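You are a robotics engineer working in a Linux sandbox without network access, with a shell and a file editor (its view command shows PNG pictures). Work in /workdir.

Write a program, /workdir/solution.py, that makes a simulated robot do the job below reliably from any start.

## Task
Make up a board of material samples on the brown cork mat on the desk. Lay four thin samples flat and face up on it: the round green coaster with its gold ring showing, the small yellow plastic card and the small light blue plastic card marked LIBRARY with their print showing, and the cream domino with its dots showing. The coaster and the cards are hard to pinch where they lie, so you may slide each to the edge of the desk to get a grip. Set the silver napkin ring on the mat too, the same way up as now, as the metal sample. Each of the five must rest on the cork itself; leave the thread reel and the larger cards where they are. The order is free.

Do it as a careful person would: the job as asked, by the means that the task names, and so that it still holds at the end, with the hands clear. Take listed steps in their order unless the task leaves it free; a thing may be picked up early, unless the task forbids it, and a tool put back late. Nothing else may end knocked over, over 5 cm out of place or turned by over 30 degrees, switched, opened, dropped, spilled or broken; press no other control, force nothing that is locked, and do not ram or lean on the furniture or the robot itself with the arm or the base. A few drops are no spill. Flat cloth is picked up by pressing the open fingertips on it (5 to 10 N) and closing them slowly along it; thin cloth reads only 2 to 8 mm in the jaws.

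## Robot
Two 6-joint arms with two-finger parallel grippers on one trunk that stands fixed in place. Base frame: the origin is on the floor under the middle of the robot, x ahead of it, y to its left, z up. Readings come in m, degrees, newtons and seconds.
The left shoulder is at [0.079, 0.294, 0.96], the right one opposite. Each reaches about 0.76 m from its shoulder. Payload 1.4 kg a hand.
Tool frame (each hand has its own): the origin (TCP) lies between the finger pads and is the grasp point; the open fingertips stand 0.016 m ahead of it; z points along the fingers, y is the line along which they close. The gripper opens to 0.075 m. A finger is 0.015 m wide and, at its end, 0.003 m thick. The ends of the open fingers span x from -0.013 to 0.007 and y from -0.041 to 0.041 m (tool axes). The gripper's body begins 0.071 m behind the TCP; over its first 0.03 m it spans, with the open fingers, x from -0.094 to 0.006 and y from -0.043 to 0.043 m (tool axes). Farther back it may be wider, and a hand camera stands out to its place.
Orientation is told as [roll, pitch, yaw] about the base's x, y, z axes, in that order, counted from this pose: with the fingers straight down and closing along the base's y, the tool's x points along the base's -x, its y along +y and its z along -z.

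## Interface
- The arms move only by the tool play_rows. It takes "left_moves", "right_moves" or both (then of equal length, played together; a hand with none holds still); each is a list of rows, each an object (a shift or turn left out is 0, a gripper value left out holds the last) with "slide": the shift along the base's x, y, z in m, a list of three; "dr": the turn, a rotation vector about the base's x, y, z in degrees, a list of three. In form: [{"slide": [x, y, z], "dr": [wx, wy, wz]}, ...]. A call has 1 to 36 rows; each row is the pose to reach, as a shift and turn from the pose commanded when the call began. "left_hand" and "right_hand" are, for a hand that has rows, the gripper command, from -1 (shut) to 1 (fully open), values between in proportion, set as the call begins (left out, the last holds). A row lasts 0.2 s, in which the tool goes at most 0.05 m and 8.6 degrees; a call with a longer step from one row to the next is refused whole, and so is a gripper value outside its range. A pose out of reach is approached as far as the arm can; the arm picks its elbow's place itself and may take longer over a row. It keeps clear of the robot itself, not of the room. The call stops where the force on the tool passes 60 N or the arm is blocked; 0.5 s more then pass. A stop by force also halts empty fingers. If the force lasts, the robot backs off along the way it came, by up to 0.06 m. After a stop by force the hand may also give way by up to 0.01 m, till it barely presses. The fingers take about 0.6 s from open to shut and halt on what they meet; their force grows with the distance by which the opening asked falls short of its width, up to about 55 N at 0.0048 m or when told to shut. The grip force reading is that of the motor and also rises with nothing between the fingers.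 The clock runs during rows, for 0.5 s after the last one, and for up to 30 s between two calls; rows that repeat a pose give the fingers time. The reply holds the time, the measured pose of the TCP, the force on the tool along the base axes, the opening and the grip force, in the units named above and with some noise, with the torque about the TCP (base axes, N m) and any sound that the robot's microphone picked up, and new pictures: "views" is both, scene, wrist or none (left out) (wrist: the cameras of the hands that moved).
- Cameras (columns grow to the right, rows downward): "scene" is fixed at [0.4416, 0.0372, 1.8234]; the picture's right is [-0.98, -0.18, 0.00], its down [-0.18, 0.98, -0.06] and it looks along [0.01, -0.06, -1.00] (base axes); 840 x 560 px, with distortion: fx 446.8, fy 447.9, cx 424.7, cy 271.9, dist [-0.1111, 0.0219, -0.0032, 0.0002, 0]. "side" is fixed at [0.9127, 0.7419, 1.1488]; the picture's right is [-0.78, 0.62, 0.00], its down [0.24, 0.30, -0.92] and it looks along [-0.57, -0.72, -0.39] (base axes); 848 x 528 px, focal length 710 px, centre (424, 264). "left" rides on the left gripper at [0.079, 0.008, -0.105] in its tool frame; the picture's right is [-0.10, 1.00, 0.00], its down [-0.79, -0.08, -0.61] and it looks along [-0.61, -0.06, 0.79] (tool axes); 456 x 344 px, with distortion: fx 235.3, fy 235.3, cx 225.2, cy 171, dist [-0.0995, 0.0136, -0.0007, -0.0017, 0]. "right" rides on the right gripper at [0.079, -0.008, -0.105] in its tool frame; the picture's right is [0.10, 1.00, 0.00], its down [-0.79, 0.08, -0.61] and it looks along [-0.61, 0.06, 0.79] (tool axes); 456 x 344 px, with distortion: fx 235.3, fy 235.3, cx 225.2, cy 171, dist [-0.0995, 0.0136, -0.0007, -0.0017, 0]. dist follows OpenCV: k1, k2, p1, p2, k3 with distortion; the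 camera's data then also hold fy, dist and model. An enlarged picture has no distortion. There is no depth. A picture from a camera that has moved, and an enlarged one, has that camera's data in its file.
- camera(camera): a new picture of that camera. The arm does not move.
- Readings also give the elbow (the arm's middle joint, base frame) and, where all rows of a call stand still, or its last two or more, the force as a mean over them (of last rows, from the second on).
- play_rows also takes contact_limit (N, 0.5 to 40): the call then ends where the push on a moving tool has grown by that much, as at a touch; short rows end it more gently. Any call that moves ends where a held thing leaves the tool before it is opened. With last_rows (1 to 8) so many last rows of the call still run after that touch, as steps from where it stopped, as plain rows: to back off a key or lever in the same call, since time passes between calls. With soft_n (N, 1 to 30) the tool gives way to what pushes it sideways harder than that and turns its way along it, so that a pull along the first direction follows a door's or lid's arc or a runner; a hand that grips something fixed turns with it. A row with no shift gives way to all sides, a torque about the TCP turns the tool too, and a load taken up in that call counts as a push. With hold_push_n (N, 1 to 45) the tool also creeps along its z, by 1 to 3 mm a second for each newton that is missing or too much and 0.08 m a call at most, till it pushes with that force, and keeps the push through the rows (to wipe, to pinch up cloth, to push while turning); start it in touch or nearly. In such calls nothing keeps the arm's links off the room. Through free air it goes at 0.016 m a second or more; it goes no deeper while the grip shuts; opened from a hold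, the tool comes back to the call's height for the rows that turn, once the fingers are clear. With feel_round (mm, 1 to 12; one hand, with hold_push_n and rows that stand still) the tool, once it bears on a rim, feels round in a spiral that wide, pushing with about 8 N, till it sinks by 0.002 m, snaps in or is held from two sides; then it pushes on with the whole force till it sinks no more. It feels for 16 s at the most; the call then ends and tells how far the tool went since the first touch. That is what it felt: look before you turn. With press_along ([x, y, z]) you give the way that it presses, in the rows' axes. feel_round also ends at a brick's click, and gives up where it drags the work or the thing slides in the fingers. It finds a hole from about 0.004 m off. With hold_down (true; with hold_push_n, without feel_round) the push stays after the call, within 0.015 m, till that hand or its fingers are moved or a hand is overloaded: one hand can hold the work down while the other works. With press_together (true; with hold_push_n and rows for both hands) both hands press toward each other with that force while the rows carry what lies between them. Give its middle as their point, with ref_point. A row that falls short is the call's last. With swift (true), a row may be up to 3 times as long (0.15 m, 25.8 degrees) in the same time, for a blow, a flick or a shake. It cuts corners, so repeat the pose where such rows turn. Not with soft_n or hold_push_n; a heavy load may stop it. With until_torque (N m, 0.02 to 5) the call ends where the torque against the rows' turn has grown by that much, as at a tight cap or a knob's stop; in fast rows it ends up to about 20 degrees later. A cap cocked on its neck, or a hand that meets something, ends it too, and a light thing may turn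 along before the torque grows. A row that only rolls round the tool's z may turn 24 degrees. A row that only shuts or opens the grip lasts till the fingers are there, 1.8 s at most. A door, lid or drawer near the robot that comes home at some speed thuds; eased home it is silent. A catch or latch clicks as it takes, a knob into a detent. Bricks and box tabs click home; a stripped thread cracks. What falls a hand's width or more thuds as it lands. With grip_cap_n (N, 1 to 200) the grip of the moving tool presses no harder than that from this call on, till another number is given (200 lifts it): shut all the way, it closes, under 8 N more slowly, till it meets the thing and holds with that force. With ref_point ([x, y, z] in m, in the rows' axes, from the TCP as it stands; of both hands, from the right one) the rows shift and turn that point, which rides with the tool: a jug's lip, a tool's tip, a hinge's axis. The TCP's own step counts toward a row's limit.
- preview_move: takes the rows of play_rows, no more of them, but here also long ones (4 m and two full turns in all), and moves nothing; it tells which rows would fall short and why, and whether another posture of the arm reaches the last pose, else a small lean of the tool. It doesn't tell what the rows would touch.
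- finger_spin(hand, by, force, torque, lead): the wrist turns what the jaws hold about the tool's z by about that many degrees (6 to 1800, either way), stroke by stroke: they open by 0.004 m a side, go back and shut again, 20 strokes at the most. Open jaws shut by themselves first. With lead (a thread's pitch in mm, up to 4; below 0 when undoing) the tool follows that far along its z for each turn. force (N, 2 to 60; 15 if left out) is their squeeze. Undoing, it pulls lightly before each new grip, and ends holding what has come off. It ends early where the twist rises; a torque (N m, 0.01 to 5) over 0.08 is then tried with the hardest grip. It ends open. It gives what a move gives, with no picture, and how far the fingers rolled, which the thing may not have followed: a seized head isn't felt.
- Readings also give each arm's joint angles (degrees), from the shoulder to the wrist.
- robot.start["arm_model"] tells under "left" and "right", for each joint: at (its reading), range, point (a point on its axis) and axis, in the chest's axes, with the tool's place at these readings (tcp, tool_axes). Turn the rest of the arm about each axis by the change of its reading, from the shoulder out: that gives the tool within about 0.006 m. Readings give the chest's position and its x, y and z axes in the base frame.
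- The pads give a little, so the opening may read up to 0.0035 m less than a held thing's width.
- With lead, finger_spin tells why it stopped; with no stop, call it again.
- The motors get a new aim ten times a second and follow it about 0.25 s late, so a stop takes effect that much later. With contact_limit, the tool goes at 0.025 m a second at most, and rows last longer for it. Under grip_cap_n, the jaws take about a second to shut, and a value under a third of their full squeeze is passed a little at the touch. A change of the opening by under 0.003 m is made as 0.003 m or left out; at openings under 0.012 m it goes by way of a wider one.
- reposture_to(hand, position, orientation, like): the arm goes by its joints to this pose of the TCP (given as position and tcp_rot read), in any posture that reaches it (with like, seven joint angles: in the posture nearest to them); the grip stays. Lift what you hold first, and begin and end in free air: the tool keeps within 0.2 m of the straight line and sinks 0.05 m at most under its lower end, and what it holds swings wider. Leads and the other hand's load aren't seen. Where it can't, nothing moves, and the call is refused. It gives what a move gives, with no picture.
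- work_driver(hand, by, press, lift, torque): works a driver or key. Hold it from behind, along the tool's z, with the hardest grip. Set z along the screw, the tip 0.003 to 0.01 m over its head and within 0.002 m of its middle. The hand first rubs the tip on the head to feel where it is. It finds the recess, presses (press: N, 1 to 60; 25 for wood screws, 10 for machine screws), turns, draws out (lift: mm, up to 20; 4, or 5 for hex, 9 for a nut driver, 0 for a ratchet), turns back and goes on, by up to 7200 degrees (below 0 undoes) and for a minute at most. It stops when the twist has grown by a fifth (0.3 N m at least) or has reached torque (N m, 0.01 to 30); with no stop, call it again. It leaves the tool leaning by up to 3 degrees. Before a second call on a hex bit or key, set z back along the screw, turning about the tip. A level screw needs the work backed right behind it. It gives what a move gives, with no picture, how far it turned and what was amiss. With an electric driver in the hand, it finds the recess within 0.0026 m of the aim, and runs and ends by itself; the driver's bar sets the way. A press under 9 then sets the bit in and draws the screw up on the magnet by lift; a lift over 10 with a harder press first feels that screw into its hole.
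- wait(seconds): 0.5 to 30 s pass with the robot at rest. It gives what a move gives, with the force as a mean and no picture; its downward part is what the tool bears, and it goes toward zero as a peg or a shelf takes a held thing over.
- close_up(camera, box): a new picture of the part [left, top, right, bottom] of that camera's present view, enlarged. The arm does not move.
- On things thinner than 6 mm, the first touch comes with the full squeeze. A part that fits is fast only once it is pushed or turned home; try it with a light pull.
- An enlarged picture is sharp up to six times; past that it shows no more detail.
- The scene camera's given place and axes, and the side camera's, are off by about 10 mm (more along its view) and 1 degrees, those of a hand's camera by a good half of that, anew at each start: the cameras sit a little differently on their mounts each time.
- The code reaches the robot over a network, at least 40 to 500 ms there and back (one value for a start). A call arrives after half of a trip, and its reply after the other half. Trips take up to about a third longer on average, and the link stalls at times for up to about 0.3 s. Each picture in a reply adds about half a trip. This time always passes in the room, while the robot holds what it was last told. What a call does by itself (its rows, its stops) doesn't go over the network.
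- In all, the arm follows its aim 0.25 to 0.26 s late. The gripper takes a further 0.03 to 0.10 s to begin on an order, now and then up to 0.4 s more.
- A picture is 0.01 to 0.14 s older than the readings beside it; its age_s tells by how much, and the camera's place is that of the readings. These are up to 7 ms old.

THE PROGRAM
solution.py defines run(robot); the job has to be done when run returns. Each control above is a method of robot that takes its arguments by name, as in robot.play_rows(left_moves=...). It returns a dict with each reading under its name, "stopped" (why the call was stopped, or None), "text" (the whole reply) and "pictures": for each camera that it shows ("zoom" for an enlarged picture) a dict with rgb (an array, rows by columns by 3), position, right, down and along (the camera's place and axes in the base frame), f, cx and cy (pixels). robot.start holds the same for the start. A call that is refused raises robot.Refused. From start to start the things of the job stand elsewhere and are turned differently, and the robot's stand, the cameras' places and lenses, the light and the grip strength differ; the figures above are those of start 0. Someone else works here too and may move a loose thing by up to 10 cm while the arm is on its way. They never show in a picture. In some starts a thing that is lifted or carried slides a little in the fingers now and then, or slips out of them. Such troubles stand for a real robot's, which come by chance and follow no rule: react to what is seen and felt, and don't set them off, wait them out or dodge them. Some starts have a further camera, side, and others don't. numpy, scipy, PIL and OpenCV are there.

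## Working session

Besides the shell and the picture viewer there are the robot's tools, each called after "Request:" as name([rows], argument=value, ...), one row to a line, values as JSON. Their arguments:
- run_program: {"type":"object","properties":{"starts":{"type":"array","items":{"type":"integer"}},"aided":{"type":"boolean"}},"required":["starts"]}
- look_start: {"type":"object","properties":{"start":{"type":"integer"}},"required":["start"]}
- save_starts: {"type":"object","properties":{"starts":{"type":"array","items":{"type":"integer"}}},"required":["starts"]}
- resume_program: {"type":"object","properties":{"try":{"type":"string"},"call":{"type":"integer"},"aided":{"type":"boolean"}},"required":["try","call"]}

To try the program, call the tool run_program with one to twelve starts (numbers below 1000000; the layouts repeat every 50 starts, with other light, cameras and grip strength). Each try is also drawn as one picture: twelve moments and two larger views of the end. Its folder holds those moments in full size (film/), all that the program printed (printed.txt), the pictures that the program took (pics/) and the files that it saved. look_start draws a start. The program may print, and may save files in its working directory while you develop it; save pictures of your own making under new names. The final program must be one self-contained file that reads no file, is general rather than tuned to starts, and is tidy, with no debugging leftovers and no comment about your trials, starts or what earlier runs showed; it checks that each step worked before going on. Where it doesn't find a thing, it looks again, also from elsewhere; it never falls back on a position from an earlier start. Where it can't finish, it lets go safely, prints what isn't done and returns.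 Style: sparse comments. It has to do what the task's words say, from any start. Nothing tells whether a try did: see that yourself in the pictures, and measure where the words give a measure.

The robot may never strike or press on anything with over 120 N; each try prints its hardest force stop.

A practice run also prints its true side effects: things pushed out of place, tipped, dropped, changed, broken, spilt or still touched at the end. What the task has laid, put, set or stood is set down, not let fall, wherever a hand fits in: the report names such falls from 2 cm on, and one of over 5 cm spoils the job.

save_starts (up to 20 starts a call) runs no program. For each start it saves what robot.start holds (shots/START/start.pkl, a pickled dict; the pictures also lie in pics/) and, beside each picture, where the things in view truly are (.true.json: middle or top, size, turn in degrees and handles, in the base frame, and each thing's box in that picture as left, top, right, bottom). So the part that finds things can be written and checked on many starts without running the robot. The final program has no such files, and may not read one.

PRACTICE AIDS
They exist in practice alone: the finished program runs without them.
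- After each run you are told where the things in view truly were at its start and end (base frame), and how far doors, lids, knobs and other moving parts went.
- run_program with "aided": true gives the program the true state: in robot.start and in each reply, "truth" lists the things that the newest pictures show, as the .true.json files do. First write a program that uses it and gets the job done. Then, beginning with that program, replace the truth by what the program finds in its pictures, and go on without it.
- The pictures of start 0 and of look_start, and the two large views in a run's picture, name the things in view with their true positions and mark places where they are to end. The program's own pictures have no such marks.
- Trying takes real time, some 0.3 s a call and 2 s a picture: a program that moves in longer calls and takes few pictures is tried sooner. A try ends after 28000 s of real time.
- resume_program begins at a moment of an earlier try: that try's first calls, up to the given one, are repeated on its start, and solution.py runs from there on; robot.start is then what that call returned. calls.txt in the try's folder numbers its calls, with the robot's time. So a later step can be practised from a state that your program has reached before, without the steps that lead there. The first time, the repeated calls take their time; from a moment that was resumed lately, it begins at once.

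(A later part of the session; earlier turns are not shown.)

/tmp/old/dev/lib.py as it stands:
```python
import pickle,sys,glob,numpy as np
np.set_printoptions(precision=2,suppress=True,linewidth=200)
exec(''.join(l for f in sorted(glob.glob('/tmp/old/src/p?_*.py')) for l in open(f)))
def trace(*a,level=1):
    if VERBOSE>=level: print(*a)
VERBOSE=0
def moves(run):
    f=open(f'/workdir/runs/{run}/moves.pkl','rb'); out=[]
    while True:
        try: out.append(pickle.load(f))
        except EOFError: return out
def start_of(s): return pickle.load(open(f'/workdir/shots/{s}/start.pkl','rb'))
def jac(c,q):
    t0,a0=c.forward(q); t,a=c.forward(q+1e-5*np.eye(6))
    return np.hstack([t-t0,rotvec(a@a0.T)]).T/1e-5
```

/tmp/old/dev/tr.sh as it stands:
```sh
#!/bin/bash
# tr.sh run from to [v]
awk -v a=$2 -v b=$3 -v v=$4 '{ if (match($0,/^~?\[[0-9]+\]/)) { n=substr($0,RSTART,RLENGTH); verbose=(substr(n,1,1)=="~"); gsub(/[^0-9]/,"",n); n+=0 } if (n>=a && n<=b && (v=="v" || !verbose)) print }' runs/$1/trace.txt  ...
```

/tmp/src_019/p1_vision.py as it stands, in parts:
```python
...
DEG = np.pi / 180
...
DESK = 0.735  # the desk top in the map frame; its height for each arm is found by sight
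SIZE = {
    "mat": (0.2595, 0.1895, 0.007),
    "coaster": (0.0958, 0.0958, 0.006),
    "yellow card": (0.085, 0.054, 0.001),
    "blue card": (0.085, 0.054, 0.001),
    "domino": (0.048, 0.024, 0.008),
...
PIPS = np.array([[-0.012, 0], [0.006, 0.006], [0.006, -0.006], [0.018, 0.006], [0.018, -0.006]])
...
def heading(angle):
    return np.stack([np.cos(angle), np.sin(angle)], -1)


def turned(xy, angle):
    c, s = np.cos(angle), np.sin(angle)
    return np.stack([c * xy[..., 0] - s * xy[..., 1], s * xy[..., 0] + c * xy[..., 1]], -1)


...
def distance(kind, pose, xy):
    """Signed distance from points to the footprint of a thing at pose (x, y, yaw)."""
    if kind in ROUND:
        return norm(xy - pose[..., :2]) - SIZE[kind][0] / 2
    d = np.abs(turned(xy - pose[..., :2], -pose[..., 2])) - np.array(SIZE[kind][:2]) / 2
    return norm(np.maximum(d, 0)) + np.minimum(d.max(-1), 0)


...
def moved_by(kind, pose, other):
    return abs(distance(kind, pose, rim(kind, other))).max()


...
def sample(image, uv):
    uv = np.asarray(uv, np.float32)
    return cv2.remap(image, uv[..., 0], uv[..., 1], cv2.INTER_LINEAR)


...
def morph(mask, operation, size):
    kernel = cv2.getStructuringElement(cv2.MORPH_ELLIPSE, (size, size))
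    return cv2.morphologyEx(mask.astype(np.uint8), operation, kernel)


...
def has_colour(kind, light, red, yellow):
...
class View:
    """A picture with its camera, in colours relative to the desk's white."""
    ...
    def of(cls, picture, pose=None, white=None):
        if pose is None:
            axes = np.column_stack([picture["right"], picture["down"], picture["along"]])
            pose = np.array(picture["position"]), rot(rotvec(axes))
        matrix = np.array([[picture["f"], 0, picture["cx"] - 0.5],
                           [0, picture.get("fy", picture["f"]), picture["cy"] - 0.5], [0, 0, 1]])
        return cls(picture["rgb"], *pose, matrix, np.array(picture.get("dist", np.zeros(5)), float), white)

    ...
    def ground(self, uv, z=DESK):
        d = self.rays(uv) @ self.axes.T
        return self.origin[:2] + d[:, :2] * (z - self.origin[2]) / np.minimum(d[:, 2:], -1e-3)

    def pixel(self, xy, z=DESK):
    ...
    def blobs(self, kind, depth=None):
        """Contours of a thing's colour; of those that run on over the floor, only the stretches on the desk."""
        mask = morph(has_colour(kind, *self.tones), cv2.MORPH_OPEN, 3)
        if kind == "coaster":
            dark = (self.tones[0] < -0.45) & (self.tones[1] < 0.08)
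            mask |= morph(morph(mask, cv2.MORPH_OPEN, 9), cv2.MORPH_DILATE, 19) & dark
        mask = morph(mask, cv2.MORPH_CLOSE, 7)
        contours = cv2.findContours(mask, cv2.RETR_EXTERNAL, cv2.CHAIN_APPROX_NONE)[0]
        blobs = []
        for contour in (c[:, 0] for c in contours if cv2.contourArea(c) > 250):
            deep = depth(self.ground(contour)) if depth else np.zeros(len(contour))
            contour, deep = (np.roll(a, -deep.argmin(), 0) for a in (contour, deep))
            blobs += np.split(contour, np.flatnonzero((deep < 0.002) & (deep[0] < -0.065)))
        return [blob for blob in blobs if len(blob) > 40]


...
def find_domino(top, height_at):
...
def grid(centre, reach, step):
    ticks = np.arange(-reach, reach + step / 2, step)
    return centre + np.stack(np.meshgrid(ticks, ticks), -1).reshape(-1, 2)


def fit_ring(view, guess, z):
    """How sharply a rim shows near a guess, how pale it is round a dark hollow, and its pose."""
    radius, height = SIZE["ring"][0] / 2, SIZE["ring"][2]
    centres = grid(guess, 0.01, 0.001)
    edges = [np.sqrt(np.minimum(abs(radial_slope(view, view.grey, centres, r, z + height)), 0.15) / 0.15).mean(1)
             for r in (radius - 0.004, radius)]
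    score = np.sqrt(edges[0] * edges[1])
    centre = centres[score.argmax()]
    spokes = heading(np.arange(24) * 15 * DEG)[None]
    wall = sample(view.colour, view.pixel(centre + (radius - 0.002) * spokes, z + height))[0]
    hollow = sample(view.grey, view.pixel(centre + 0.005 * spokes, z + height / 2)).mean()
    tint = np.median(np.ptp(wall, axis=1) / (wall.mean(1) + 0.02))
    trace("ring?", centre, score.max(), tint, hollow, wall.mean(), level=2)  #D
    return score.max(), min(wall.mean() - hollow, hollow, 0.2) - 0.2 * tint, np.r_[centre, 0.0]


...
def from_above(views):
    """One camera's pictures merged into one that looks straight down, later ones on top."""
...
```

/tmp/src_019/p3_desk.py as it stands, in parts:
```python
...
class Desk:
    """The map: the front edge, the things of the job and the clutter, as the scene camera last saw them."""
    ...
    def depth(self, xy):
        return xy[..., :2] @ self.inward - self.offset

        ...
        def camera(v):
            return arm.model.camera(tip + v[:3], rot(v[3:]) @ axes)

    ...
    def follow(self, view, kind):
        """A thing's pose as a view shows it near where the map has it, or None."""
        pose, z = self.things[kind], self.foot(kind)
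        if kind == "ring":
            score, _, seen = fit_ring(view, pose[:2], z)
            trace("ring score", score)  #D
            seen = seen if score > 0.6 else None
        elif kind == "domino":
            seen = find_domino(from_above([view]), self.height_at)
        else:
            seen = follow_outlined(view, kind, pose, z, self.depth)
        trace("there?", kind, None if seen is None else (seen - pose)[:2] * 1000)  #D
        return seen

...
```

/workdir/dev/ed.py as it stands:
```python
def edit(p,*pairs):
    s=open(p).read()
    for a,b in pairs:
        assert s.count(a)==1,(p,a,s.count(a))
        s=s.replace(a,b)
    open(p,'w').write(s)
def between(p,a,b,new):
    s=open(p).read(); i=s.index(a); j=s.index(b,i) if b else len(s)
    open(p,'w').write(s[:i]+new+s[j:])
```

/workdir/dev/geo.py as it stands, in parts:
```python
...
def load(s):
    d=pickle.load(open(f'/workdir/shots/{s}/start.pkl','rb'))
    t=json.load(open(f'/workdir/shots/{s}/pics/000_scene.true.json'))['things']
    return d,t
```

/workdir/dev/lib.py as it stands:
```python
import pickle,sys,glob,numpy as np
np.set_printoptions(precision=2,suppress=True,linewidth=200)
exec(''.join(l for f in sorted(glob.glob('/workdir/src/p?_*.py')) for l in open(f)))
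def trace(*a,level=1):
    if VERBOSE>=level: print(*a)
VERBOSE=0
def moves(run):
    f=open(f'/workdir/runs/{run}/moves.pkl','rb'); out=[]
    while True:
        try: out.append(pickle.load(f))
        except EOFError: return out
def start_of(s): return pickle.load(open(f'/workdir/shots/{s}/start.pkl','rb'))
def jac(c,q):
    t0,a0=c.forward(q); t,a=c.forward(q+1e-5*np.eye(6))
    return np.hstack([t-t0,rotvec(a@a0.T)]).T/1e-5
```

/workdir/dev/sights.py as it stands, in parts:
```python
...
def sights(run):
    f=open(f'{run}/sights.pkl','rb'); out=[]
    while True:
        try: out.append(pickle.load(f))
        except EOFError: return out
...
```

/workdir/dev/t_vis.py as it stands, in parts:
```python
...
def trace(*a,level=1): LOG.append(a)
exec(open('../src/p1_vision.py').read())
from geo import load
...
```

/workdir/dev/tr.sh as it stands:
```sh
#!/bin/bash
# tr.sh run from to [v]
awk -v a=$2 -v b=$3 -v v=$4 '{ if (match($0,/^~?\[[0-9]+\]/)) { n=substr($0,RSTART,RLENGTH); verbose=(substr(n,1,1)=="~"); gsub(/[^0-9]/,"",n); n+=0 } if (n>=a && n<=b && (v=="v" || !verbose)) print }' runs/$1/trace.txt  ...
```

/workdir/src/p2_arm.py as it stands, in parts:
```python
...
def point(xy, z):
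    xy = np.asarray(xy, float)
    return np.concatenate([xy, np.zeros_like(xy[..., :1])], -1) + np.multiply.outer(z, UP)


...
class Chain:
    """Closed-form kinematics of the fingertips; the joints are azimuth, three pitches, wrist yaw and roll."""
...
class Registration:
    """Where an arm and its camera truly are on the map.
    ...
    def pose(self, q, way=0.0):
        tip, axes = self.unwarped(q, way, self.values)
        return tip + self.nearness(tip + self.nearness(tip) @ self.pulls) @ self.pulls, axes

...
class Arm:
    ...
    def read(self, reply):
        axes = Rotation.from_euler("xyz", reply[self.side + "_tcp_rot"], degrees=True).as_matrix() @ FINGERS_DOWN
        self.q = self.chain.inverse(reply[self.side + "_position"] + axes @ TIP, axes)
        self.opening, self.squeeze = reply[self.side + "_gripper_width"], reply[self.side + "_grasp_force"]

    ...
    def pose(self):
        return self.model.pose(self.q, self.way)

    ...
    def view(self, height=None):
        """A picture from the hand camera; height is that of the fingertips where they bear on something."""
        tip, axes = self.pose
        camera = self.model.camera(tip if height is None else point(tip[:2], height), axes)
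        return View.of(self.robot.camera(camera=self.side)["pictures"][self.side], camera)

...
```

View /workdir/view/dom.png

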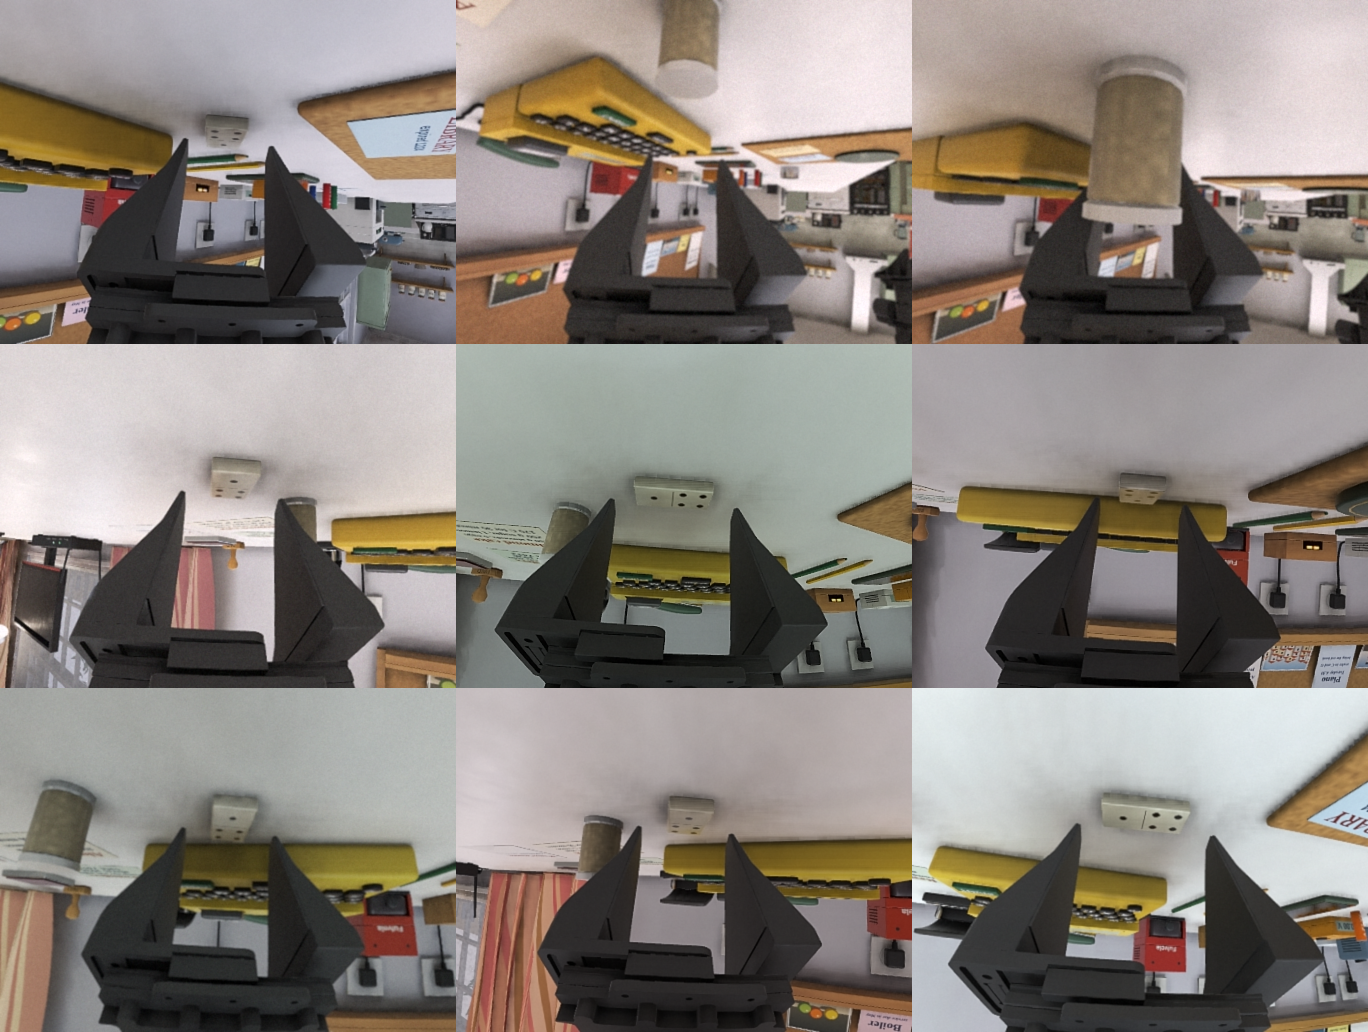

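```bash
cd /workdir && grep survey runs/020_start66/trace.txt | tail -4 | cut -c1-220; python3 - <<'E'
exec(open('dev/ed.py').read())
edit('src/p1_vision.py',("""def fit_ring(view, guess, z):""",'''def follow_domino(view, guess, z):
    """The domino's pose if all its pips show near where a guess has them, or None."""
    shifts = grid(np.zeros(2), 0.015, 0.0005) @ view.axes[:, :2].T
    probes = turned(PIPS[:, None] + np.vstack([[0, 0], 0.0045 * heading(np.arange(8) * 45 * DEG)]), guess[2])
    uv = view.pixel(guess[:2] + probes.reshape(-1, 2) + shifts[:, None, :2], z + SIZE["domino"][2] + shifts[:, 2:])
    grey = sample(view.grey, uv).reshape(len(shifts), len(PIPS), -1) + 0.02
    contrast = 1 - grey[..., 0] / np.minimum(grey[..., 1:5], grey[..., 5:]).mean(-1)
    score = (contrast.min(1) + contrast.mean(1).clip(max=2 * contrast.min(1))) / 2
    trace("domino score", score.max())  #D
    return guess + shifts[score.argmax()] * [1, 1, 0] if score.max() > 0.08 else None


def fit_ring(view, guess, z):'''))
edit('src/p3_desk.py',("seen = find_domino(from_above([view]), self.height_at)","seen = follow_domino(view, pose, z)"))
E
cat > dev/t_dom.py <<'E'
exec(open('dev/lib.py').read()); import json,re,os
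SC=[]
def trace(*a,level=1):
    if a[0]=='domino score': SC.append(a[1])
def pic(run,call):
    L=[l.split() for l in open(f'{run}/calls.txt')]
    k=sum(1 for l in L if l[0].isdigit() and int(l[0])<=call and l[3] in('camera','close_up'))
    return [p for p in sorted(glob.glob(f'{run}/pics/*.png')) if not p.split('/')[-1].startswith('000')][k-1]
def loadall(f):
    f=open(f,'rb'); out=[]
    while True:
        try: out.append(pickle.load(f))
        except EOFError: return out
NEG=[]
for run in sorted(r for a in sys.argv[1:] for r in glob.glob(f'runs/{a}_*')):
    S=loadall(run+'/sights.pkl'); M=loadall(run+'/moves.pkl'); out=[]
    for m in re.finditer(r'^\[(\d+)\] there\? domino (.*)',open(run+'/trace.txt').read(),re.M):
        n=int(m[1]); p=pic(run,n); side=p.split('_')[-1][:-4]
        s=[s for s in S if s['n']<=n and s['side']==side][-1]; mv=[x for x in M if x['n']<=n and x['side']==side][-1]
        things=pickle.load(open([f for f in sorted(glob.glob(run+'/top*.pkl')) if int(f[-7:-4])<=n][-1],'rb'))[5]
        R=Registration(Chain(start_of(0),side),s['mount']); R.values=mv['values']
        P=json.load(open(p[:-3]+'json')); P['rgb']=cv2.imread(p)[...,::-1].copy()
        v=View.of(P,R.camera(*R.pose(mv['q'],mv['way']))); g=things['domino']; z=DESK+0.007*(distance('mat',things['mat'],g[:2])<0)
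        seen=follow_domino(v,g,z); out.append(f"{SC[-1]:.2f}{'' if seen is None else np.round((seen-g)[:2]*1000).astype(int)}{'N' if 'None' in m[2] else ''}")
        for a in range(0,360,45):
            for r in (0.05,0.08):
                h=g+point(r*heading(a*DEG),0.0); seen=follow_domino(v,h,z); NEG.append((SC[-1],seen is not None and moved_by('domino',h,seen)<0.007,run,n,a,r))
    print(run[5:],' '.join(out))
print(len(NEG),sum(x[1] for x in NEG),np.percentile([x[0] for x in NEG],[50,75,90,95,99])); print([x for x in NEG if x[1]][:10])
E
python3 dev/t_dom.py 017 019 020
```

```text
[256] survey [0.9995 0.0302] 0.3808 mat:0.499,0.102,13 domino:0.640,-0.173,-121 ring:0.580,0.306,0 reel:0.608,-0.244,0 coaster:0.453,0.121,45 yellow card:0.573,0.077,26 blue card:0.549,0.148,30
[265] survey [0.9995 0.0302] 0.3808 mat:0.499,0.102,13 domino:0.640,-0.173,-121 ring:0.580,0.306,0 reel:0.609,-0.244,0 coaster:0.453,0.121,45 yellow card:0.573,0.077,26 blue card:0.549,0.148,30
[291] survey [0.9995 0.0302] 0.3808 mat:0.499,0.102,13 ring:0.580,0.306,0 reel:0.608,-0.244,0 coaster:0.453,0.121,90 yellow card:0.573,0.078,26 blue card:0.549,0.148,30 domino:0.490,0.045,-157
[313] survey [0.9995 0.0302] 0.3808 mat:0.499,0.102,13 reel:0.609,-0.244,0 coaster:0.453,0.121,90 yellow card:0.573,0.077,26 blue card:0.549,0.148,30 domino:0.490,0.045,-157 ring:0.420,0.030,0
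017_start25 0.74[-1  1]
017_start26 0.53[0 0]
017_start27 0.49[0 2]
017_start28 0.67[0 1]
017_start30 0.30[0 1] 0.41[1 1]
017_start31 0.74[-1  3]
017_start32 0.58[1 1]
017_start35 0.45[-1  3]
017_start37 0.48[-1  2]
017_start38 0.64[-1  3]
017_start39 0.65[1 3] 0.53[0 1]
017_start70 0.39[-2  2]
019_start54 0.51[-1  3] 0.47[-3  1]
019_start55 0.49[0 2]
019_start56 0.39[-2  3]
019_start57 0.67[-2  2] 0.67[-2  1] 0.47[-1  3] 0.42[0 1]
019_start58 0.67[0 2] 0.66[0 2]
019_start59 0.57[0 2]
019_start60 0.50[-2  3]
019_start61 0.64[-1  3]
019_start62 0.45[0 1]
019_start63 0.40[0 2]
019_start64 0.74[0 2]
019_start65 0.72[0 1] 0.72[-1  2]
020_start36 0.58[-4  4] 0.26[0 0]N 0.53[-4  4] 0.26[0 0]N
020_start61 0.62[-1  2] 0.54[-1  1]
020_start66 -0.00N -0.01N 0.01N
020_start67 0.52[1 1] 0.29[-1 -3]N 0.52[0 0] 0.29[-1 -3]N
020_start68 0.80[-2  1] 0.70[ 0 -2]N 0.81[-1  1] 0.70[ 0 -3]N
020_start69 0.60[0 2] 0.20[ 0 -1]N 0.58[0 2] 0.24[ 0 -4]N
020_start71 0.59[0 2] 0.60[0 0]
020_start72 0.44[0 1] 0.31[ 0 -3]N 0.44[0 1] 0.31[-1 -3]N
020_start73 0.64[0 1] 0.32[1 1]
020_start74 0.50[1 2] 0.25[-1 -3]N 0.50[1 2] 0.29[-1 -3]N
020_start77 0.68[-1  2] -0.02 0.70[-1  2] 0.65[ 1 -3]N 0.71[-1  1] 0.66[ 1 -3]N
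020_start82 0.51[-1  2] 0.49[ 0 -1]
1168 0 [-0.   -0.    0.    0.    0.01]
[]
```

```bash
cd /workdir && python3 - <<'E'
exec(open('dev/ed.py').read())
edit('src/p1_vision.py',("""    contrast = 1 - grey[..., 0] / np.minimum(grey[..., 1:5], grey[..., 5:]).mean(-1)
    score = (contrast.min(1) + contrast.mean(1).clip(max=2 * contrast.min(1))) / 2
""","""    score = (1 - grey[..., 0] / np.minimum(grey[..., 1:5], grey[..., 5:]).mean(-1)).min(1)
"""),("score.max() > 0.08 else None","score.max() > 0.06 else None"))
E
python3 dev/t_dom.py 020; dev/tr.sh 020_start68 88 215 | grep -v -e "sight" -e reached | cut -c1-210 | head -70; ls runs/020_start68/map*
```

```text
020_start36 0.51[-4  4] 0.20[0 0]N 0.47[-4  4] 0.22[0 0]N
020_start61 0.60[-1  2] 0.52[-1  1]
020_start66 -0.00N -0.00N 0.00N
020_start67 0.47[1 1] 0.26[-1 -3]N 0.49[0 0] 0.26[-1 -3]N
020_start68 0.80[-2  1] 0.66[ 0 -2]N 0.80[-1  1] 0.66[ 0 -3]N
020_start69 0.56[0 2] 0.18[ 0 -1]N 0.52[0 2] 0.19[ 0 -4]N
020_start71 0.56[-1  2] 0.57[0 0]
020_start72 0.42[0 1] 0.28[ 0 -3]N 0.41[0 1] 0.27[-1 -3]N
020_start73 0.62[1 2] 0.30[1 1]
020_start74 0.48[1 2] 0.23[-1 -3]N 0.47[1 2] 0.26[-1 -3]N
020_start77 0.66[-1  2] -0.01 0.66[-1  2] 0.63[ 1 -3]N 0.69[-1  1] 0.64[ 1 -3]N
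020_start82 0.48[-1  2] 0.48[ 0 -1]
656 0 [-0.   -0.    0.    0.    0.01]
[]
[92] survey [ 0.9958 -0.0916] 0.4659 mat:0.592,-0.024,69 yellow card:0.523,-0.493,71 blue card:0.590,0.299,78 domino:0.611,-0.305,87 ring:0.657,0.252,0 reel:0.654,-0.386,0 coaster:0.589,-0.087,45
[92] SLIDE yellow card right [ 0.5235 -0.4931 0.437 -0.4851] [-18.61 70. 0. ] 1.26 0.0539
[93] TRUE expired card (0.555, -0.569, 0.731) 71.0 0
[94] TRUE expired card (0.559, -0.581, 0.731) 71.0 0
[94] there? yellow card None
[94] SETBACK the yellow card isn't where it was
[99] survey [ 0.9958 -0.0916] 0.4659 mat:0.592,-0.024,69 yellow card:0.551,-0.580,71 blue card:0.590,0.298,78 domino:0.611,-0.305,87 ring:0.657,0.252,0 reel:0.654,-0.386,0 coaster:0.589,-0.088,0
[99] SLIDE yellow card right [ 0.5515 -0.5799 0.4293 -0.5687] [-18.75 55. 0. ] 1.03 0.0539
[101] follow yellow card 80 1.0 [ 0.1078 -0.0837 0.1985 0.0539]
[101] there? yellow card [ 0.1078 -0.0837]
[104] pressed [-1.12 -0.94 0.12]
[105] follow yellow card 79 1.0 [-0.55 -1.01 0.18 -1.53]
[105] there? yellow card [-0.55 -1.01]
[106] TRUE expired card (0.5, -0.568, 0.731) 54.0 0
[107] follow yellow card 73 1.0 [ 6.72 2.98 -16.31 -1.72]
[107] slid [2.74 0.93 1.09] now [61.91 -0.92] -16.31 slip 7.35
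[108] TRUE expired card (0.448, -0.568, 0.731) 45.0 0
[109] follow yellow card 75 0.9333 [ 8.23 3.14 -8.67 -1.73]
[109] slid [ 2.38 -0.29 1.07] now [ 9.34 -1.18] -24.98 slip 8.81
[110] TRUE expired card (0.439, -0.567, 0.731) 44.0 0
[111] follow yellow card 71 0.9437 [ 8.16 3.39 -1.61 -1.68]
[111] slid [ 2.64 -0.73 1.07] now [ 0.1984 -0.1832] -26.59 slip 8.84
[118] survey [ 0.9958 -0.0916] 0.4659 mat:0.592,-0.024,69 blue card:0.590,0.298,78 domino:0.611,-0.305,87 ring:0.657,0.252,0 reel:0.654,-0.386,0 coaster:0.589,-0.088,72
[125] survey [ 0.9958 -0.0916] 0.4659 mat:0.592,-0.024,69 blue card:0.590,0.298,78 domino:0.611,-0.305,87 ring:0.658,0.252,0 reel:0.654,-0.386,0 coaster:0.589,-0.087,0
[127] search ['yellow card']
[129] search ['yellow card']
[131] search ['yellow card']
[133] search ['yellow card']
[135] search ['yellow card']
[137] search ['yellow card']
[140] search ['yellow card']
[142] search ['yellow card']
[144] search ['yellow card']
[146] search ['yellow card']
[148] search []
[149] PINCH yellow card right depth 0.0159 bite 0.0263 10.0 0.754 [-64.23 -21.09 85.96 -16.37 77.91 38.51]
[151] follow yellow card 69 1.0 [13.06 10. 1.23 1.4 ]
[151] there? yellow card [13.06 10. ]
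[151] SETBACK the yellow card isn't where it was
[156] survey [ 0.9958 -0.0916] 0.4659 mat:0.592,-0.024,69 blue card:0.590,0.298,78 domino:0.611,-0.305,87 ring:0.657,0.252,0 reel:0.654,-0.386,0 coaster:0.589,-0.087,27
[163] survey [ 0.9958 -0.0916] 0.4659 mat:0.592,-0.024,69 blue card:0.590,0.298,78 domino:0.611,-0.305,87 ring:0.658,0.252,0 reel:0.654,-0.386,0 coaster:0.589,-0.088,0
[165] search ['yellow card']
[167] search ['yellow card']
[169] search ['yellow card']
[171] search ['yellow card']
[173] search ['yellow card']
[175] search ['yellow card']
[178] search ['yellow card']
[180] search ['yellow card']
[182] search ['yellow card']
[184] search ['yellow card']
[186] search []
[187] PINCH yellow card right depth 0.0155 bite 0.0267 10.0 0.7618 [-64.27 -21.13 85.89 -15.92 77.9 38.15]
[189] follow yellow card 67 1.0 [ 0.5937 0.175 0.9117 -0.259 ]
[189] there? yellow card [0.5937 0.175 ]
[195] TRUE expired card (0.438, -0.567, 0.731) 44.0 0
[196] TRUE expired card (0.44, -0.569, 0.742) 44.0 10
[196] pinched 0.0 47.5 [-0.4741 0.8332 0.2572]
[197] TRUE expired card (0.465, -0.57, 0.754) 44.0 10
[198] TRUE expired card (0.619, -0.052, 0.78) 61.0 26
[199] TRUE expired card (0.66, 0.011, 0.78) 66.0 30
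[200] follow mat 138 1.0 [-0.0211 -0.0043 0.013 -0.1358]
[200] there? mat [-0.0211 -0.0043]
[201] follow yellow card 32 0.9688 [-7.22 -3.23 0.55 -0.49]
[202] TRUE expired card (0.659, 0.013, 0.777) 66.0 30
[203] follow mat 135 1.0 [-0.0342 -0.0076 0.0199 -0.1495]
[203] there? mat [-0.0342 -0.0076]
[204] follow yellow card 29 1.0 [-0.2967 -0.0879 0.035 -0.0024]
[205] follow yellow card 30 1.0 [ 0.2163 -0.0173 0.0251 -0.2882]
[205] carries? 47.1 39.7 [ 0.0002 -0. 0.0004]
runs/020_start68/map007.jpg
runs/020_start68/map030.jpg
runs/020_start68/map053.jpg
runs/020_start68/map070.jpg
runs/020_start68/map092.jpg
runs/020_start68/map099.jpg
runs/020_start68/map118.jpg
runs/020_start68/map125.jpg
runs/020_start68/map156.jpg
runs/020_start68/map163.jpg
runs/020_start68/map216.jpg
runs/020_start68/map235.jpg
runs/020_start68/map258.jpg
runs/020_start68/map268.jpg
runs/020_start68/map289.jpg
runs/020_start68/map309.jpg
```

View /workdir/runs/020_start68/map118.jpg

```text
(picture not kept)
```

```bash
cd /workdir && dev/tr.sh 020_start68 118 118 v | grep outlined | cut -c1-200; cat dev/t_top.py
```

```text
~[118] outlined? mat [ 0.59 -0.02 1.2 ] 1.08 0.8021
~[118] outlined? mat [ 0.56 -0.01 2.77] -0.3295 0.625
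~[118] outlined? coaster [ 0.59 -0.09 1.25] 0.7273 0.8542
~[118] outlined? coaster [0.8 0.08 1.48] -0.0057 0.0521
~[118] outlined? blue card [0.59 0.3 1.37] 0.8607 0.8229
~[118] outlined? blue card [0.57 0.29 2.94] 0.0634 0.5208
~[118] outlined? blue card [0.8 0.34 1.85] -0.4222 0.8958
~[118] outlined? blue card [0.8 0.33 3.04] 0.1137 0.9062
# re-run the finders on saved top views; report differences and weak scores
exec(open('dev/lib.py').read())
S=[]
def trace(*a,level=1):
    if a[0]=='outlined?': S.append(a[1:])
low={}
for r in sum((sorted(glob.glob(f'runs/{a}*')) for a in sys.argv[1:]),[]):
    for f in sorted(glob.glob(r+'/top*.pkl')):
        im,o,a,m,w,things,inw,off,_=pickle.load(open(f,'rb'))
        d=Desk.__new__(Desk); d.top=View(cv2.imdecode(im,1),o,a,m,white=w); d.things,d.outlines,d.inward,d.offset={},{},inw,off
        S.clear(); d.locate(d.top,OUTLINED)
        for k in OUTLINED:
            if k not in d.things: print(f,k,'missing',k in things); continue
            if k not in things or moved_by(k,things[k],d.things[k])>0.001: print(f,k,things.get(k),d.things[k])
            sc=max((s[2],s[3]) for s in S if s[0]==k); low.setdefault(k,[]).append((round(sc[0],2),round(sc[1],2),f[5:]))
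            for s in S:
                if s[0]==k and s[2]>0.27 and norm(s[1][:2]-d.things[k][:2])>0.01: print('  rival',f,*s)
for k,v in low.items(): print(k,[tuple(map(str,x)) for x in sorted(v)[:4]],min(x[1] for x in v))
```

```bash
cd /workdir && python3 - <<'E'
exec(open('dev/lib.py').read())
im,o,a,m,w,things,inw,off,_=pickle.load(open('runs/020_start68/top118.pkl','rb'))
d=Desk.__new__(Desk); t=d.top=View(cv2.imdecode(im,1),o,a,m,white=w); d.things,d.outlines,d.inward,d.offset={},{},inw,off
mask=morph(morph(has_colour('yellow card',*t.tones),cv2.MORPH_OPEN,3),cv2.MORPH_CLOSE,7)
img=t.rgb[...,::-1].copy(); img[mask>0]=img[mask>0]*0.5+(120,0,120)
cv2.imwrite('view/a.png',img[320:,500:])
for b in t.blobs('yellow card',d.depth):
    g=t.ground(b); print(len(b),g.mean(0),d.depth(g).min(),d.depth(g).max(),cv2.contourArea(cv2.convexHull(b))/(85*54))
for u,v in ((1275,440),(1305,500),(1220,495),(1340,515),(1200,540),(1000,475)): print(u,v,[round(float(x[v,u]),3) for x in t.tones])
E
```

```text
103 [ 0.41 -0.44] -0.029043856788247446 -0.010673469380130973 0.13453159041394336
106 [ 0.43 -0.36] -0.012462184767287943 -0.0014168302648450704 0.1014161220043573
580 [ 0.4  -0.62] -0.046696589523156806 0.0623347094815096 3.0449891067538126
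1275 440 [-0.182, 0.035, 0.34]
1305 500 [-0.182, 0.032, 0.339]
1220 495 [-0.221, 0.023, 0.107]
1340 515 [-0.219, 0.032, 0.111]
1200 540 [-0.161, 0.024, 0.092]
1000 475 [-0.278, 0.028, 0.102]
```

View /workdir/view/a.png

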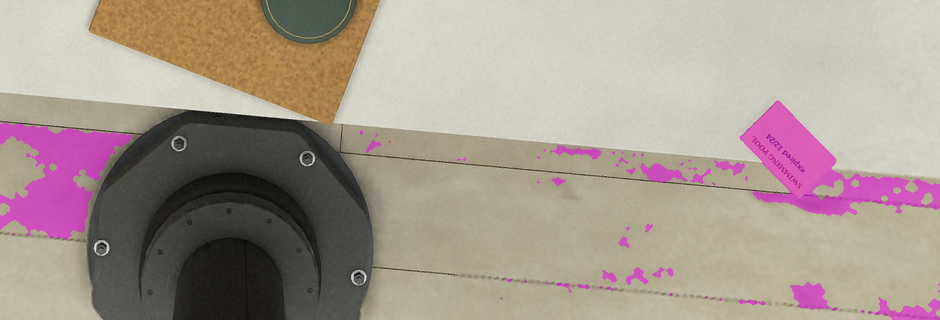

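```bash
cd /workdir && python3 - <<'E'
exec(open('dev/ed.py').read())
edit('src/p1_vision.py',("""            deep = depth(self.ground(contour)) if depth else np.zeros(len(contour))
            contour, deep = (np.roll(a, -deep.argmin(), 0) for a in (contour, deep))
            blobs += np.split(contour, np.flatnonzero((deep < 0.002) & (deep[0] < -0.065)))
""","""            xy = self.ground(contour).astype(np.float32)
            if depth and cv2.minEnclosingCircle(xy)[1] > 0.54 * np.hypot(*SIZE[kind][:2]):
                contour, xy = (np.roll(a, -depth(xy).argmin(), 0) for a in (contour, xy))
                blobs += np.split(contour, np.flatnonzero(depth(xy) < 0.002))
            else:
                blobs.append(contour)
"""))
E
(python3 dev/t_top.py 020 018 > /tmp/tt1.txt 2>&1 & python3 dev/t_top.py 019 017 > /tmp/tt2.txt 2>&1; wait); cat /tmp/tt1.txt /tmp/tt2.txt | cut -c1-330; dev/tr.sh 020_start66 168 250 | grep -E "SLIDE|slid|pressed|PINCH|SETB" | cut -c1-200; dev/tr.sh 020_start36 50 180 | grep -E "SLIDE|slid|pressed|PINCH|SETB" | cut -c1-200
```

```text
  rival runs/020_start66/top110.pkl blue card [0.8  0.67 1.55] 0.3178156445682835 0.71875
  rival runs/020_start66/top146.pkl blue card [0.8  0.68 1.6 ] 0.3007174557235708 0.6875
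  rival runs/020_start66/top170.pkl blue card [0.8  0.67 1.59] 0.29139686716820223 0.5833333333333334
  rival runs/020_start66/top179.pkl blue card [0.8  0.67 1.63] 0.3052462171361172 0.625
  rival runs/020_start66/top213.pkl blue card [0.8  0.67 1.6 ] 0.2808630819985573 0.5833333333333334
  rival runs/020_start66/top256.pkl blue card [0.8  0.67 1.56] 0.3507961597409751 0.7083333333333334
  rival runs/020_start66/top291.pkl blue card [0.8  0.67 1.6 ] 0.3180963948610232 0.65625
runs/020_start68/top118.pkl yellow card None [ 0.43 -0.57  0.78]
runs/020_start68/top125.pkl yellow card None [ 0.43 -0.57  0.78]
runs/020_start68/top156.pkl yellow card None [ 0.43 -0.57  0.78]
runs/020_start68/top163.pkl yellow card None [ 0.43 -0.57  0.78]
  rival runs/020_start71/top030.pkl blue card [0.7  0.45 1.58] 0.3083165035991789 0.8645833333333334
  rival runs/020_start71/top055.pkl blue card [0.7  0.45 1.59] 0.3736248244270146 0.84375
  rival runs/020_start71/top073.pkl blue card [0.7  0.45 1.59] 0.2941615517190892 0.84375
  rival runs/020_start71/top094.pkl blue card [0.7  0.45 1.59] 0.2731959866962844 0.8645833333333334
  rival runs/020_start71/top109.pkl blue card [0.7  0.45 1.58] 0.29043660982907243 0.8645833333333334
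  rival runs/020_start72/top056.pkl blue card [0.71 0.44 1.47] 0.36720196199532656 0.7291666666666666
  rival runs/020_start72/top105.pkl blue card [0.71 0.43 1.47] 0.3636265509420162 0.75
  rival runs/020_start72/top186.pkl blue card [0.72 0.43 1.48] 0.29740448348599363 0.8541666666666666
  rival runs/018_start26/top132.pkl yellow card [ 0.51 -0.49  1.08] 0.2914474621712041 0.6354166666666666
  rival runs/018_start26/top151.pkl yellow card [ 0.51 -0.49  1.08] 0.2914474621712041 0.6354166666666666
  rival runs/018_start51/top317.pkl yellow card [0.35 0.67 1.56] 0.27793295463252304 0.53125
  rival runs/018_start53/top127.pkl blue card [0.77 0.39 1.5 ] 0.2705371162155085 0.6145833333333334
mat [('0.7', '0.54', '020_start71/top236.pkl'), ('0.7', '1.0', '020_start71/top055.pkl'), ('0.7', '1.0', '020_start71/top073.pkl'), ('0.71', '0.73', '020_start71/top151.pkl')] 0.49
coaster [('0.57', '0.85', '020_start77/top274.pkl'), ('0.59', '0.86', '020_start72/top262.pkl'), ('0.63', '0.85', '020_start77/top183.pkl'), ('0.63', '0.85', '020_start77/top219.pkl')] 0.75
yellow card [('0.52', '0.94', '018_start51/top165.pkl'), ('0.62', '0.92', '020_start68/top118.pkl'), ('0.62', '0.92', '020_start68/top125.pkl'), ('0.62', '0.92', '020_start68/top163.pkl')] 0.9
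blue card [('0.75', '0.85', '018_start52/top214.pkl'), ('0.75', '0.85', '020_start66/top256.pkl'), ('0.75', '0.85', '020_start73/top232.pkl'), ('0.76', '0.82', '018_start51/top255.pkl')] 0.79
  rival runs/019_start61/top088.pkl mat [0.57 0.04 1.36] 0.4157198599574959 0.4375
runs/019_start61/top088.pkl coaster missing False
  rival runs/019_start65/top110.pkl yellow card [ 0.48 -0.44  1.63] 0.3354019343963448 0.6145833333333334
runs/017_start26/top127.pkl yellow card None [ 0.5  -0.48  2.64]
  rival runs/017_start26/top127.pkl yellow card [ 0.51 -0.5   1.07] 0.3061931775929226 0.6458333333333334
runs/017_start26/top135.pkl yellow card None [ 0.5  -0.48  2.64]
  rival runs/017_start26/top135.pkl yellow card [ 0.51 -0.5   1.07] 0.3009830830298162 0.6354166666666666
runs/017_start26/top147.pkl yellow card None [ 0.5  -0.48  2.64]
  rival runs/017_start26/top147.pkl yellow card [ 0.51 -0.5   1.07] 0.3111317772315181 0.65625
runs/017_start26/top155.pkl yellow card None [ 0.5  -0.48  2.64]
  rival runs/017_start26/top155.pkl yellow card [ 0.51 -0.5   1.07] 0.30191002445997417 0.6354166666666666
runs/017_start26/top202.pkl yellow card None [ 0.5  -0.48  2.64]
  rival runs/017_start26/top202.pkl yellow card [ 0.51 -0.5   1.07] 0.3061931775929226 0.6458333333333334
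runs/017_start26/top210.pkl yellow card None [ 0.5  -0.48  2.64]
  rival runs/017_start26/top210.pkl yellow card [ 0.51 -0.5   1.07] 0.30125457795432703 0.6354166666666666
runs/017_start26/top237.pkl yellow card None [ 0.5  -0.48  2.64]
  rival runs/017_start26/top237.pkl yellow card [ 0.51 -0.5   1.07] 0.3101744442790598 0.65625
runs/017_start26/top245.pkl yellow card None [ 0.5  -0.48  2.64]
  rival runs/017_start26/top245.pkl yellow card [ 0.51 -0.5   1.07] 0.30191002445997417 0.6354166666666666
  rival runs/017_start35/top261.pkl blue card [0.86 0.67 1.52] 0.2824365367858315 0.65625
mat [('0.76', '0.47', '019_start61/top088.pkl'), ('0.82', '0.58', '017_start28/top208.pkl'), ('0.83', '0.8', '017_start28/top090.pkl'), ('0.83', '1.0', '017_start28/top029.pkl')] 0.47
coaster [('0.5', '0.85', '019_start56/top251.pkl'), ('0.51', '0.85', '019_start56/top273.pkl'), ('0.52', '0.85', '019_start56/top113.pkl'), ('0.52', '0.85', '019_start56/top204.pkl')] 0.83
yellow card [('0.59', '0.94', '019_start65/top110.pkl'), ('0.64', '0.92', '017_start26/top237.pkl'), ('0.64', '0.93', '017_start26/top135.pkl'), ('0.65', '0.92', '017_start26/top127.pkl')] 0.83
blue card [('0.7', '0.83', '017_start28/top230.pkl'), ('0.75', '0.83', '019_start54/top210.pkl'), ('0.75', '0.83', '019_start54/top274.pkl'), ('0.75', '0.84', '019_start58/top243.pkl')] 0.79
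[170] SLIDE blue card left [0.4588 0.4204 0.3819 0.5831] [-41. 70. 0.] 1.03 0.0539
[172] SETBACK the blue card isn't where it was
[179] SLIDE blue card left [0.4992 0.4723 0.3818 0.5888] [-41.3 70. 0. ] 1.04 0.0421
[184] pressed [0.14 0.64 1.29]
[187] slid [ 3.02 -2.39 2.07] now [ 78.85 -79.03] -0.0784 slip 12.41
[196] SLIDE blue card left [0.4618 0.509 0.382 0.5816] [-41.35 70. 0. ] 1.12 0.0491
[201] pressed [-0.28 0.82 1.25]
[204] slid [ 2.83 -1.84 2.15] now [ 39.07 -36.98] 1.03 slip 12.67
[213] SLIDE blue card left [0.4216 0.5446 0.3817 0.5884] [40. 70. 0.] -0.0241 0.0
[218] pressed [ 0.3278 -0.8763 0.3851]
[221] slid [ 2.13 -1.96 0.66] now [ 8.95 -9.29] 0.6349 slip 2.01
[223] slid [ 1.74 -0.71 1.05] now [0.4722 0.5479] 0.9316 slip 3.11
[232] PINCH blue card left depth 0.0198 bite 0.025 10.0 0.514 [ 68.06 -18.62 110.95 -67.99 -65.08 -64.34]
[55] SLIDE coaster left [ 0.5802 -0.1612 0.3931 -0.143 ] [-60. 35. 90.] -2.26 0.0
[61] pressed [-0.46 1.12 -2.25]
[64] slid [-0.84 0.66 -1.76] now [115.76 -11.64] 0.0 slip 1.17
[66] slid [-0.09 0.07 -2.14] now [46.9 -5.56] 0.0 slip 1.41
[68] slid [-1.94 0.32 -2.27] now [ 6.2 -0.5] 0.0 slip 1.21
[70] slid [-0.72 0.43 -2.61] now [ 1.26 -0.01] 0.0 slip 1.29
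[79] SLIDE coaster left [ 0.3973 -0.1424 0.3932 -0.142 ] [-4.45 40. 0. ] 0.9186 0.0424
[84] pressed [0.3077 0.586 0.0295]
[87] slid [3.61 1.49 0.77] now [ 5.25 -1.38] 0.0 slip 3.3
[89] slid [2.33 1.16 0.65] now [1.23 0.05] 0.0 slip 4.77
[97] PINCH coaster left depth 0.0166 bite 0.0236 40.0 0.4497 [ -56. -37.55 102.34 -20.57 20.02 -110.22]
[123] SLIDE yellow card right [ 0.4965 -0.3024 0.3564 -0.5148] [74.02 70. 0. ] 0.2795 0.044
[128] pressed [ 0.26 -0.9 1.3 ]
[131] slid [4.06 8.04 1.06] now [119.4 158.12] -0.2532 slip 14.35
[139] SLIDE yellow card right [ 0.4769 -0.354 0.3571 -0.5081] [73.93 70. 0. ] 0.9094 0.0539
[144] pressed [ 0.91 -1.09 1.61]
[147] slid [3.34 3.51 1.78] now [97.82 97.37] -0.2245 slip 18.31
[155] SLIDE yellow card right [ 0.4567 -0.4087 0.3574 -0.5046] [-30. 70. 0.] -0.0539 0.0
[160] pressed [-0.6558 -0.3511 0.3978]
[163] slid [1.26 2.84 0.96] now [54.08 50.31] -0.0225 slip 3.93
[165] slid [0.76 1.99 1.54] now [5.88 5.07] 0.0201 slip 4.5
[167] slid [1.5 1.81 1.49] now [ 0.8053 -0.1661] -0.0499 slip 4.55
[175] PINCH yellow card right depth 0.0159 bite 0.0287 10.0 0.7334 [-72.43 -28.19 100.52 17.83 77.3 -8.5 ]
[177] SETBACK the yellow card isn't where it was
```

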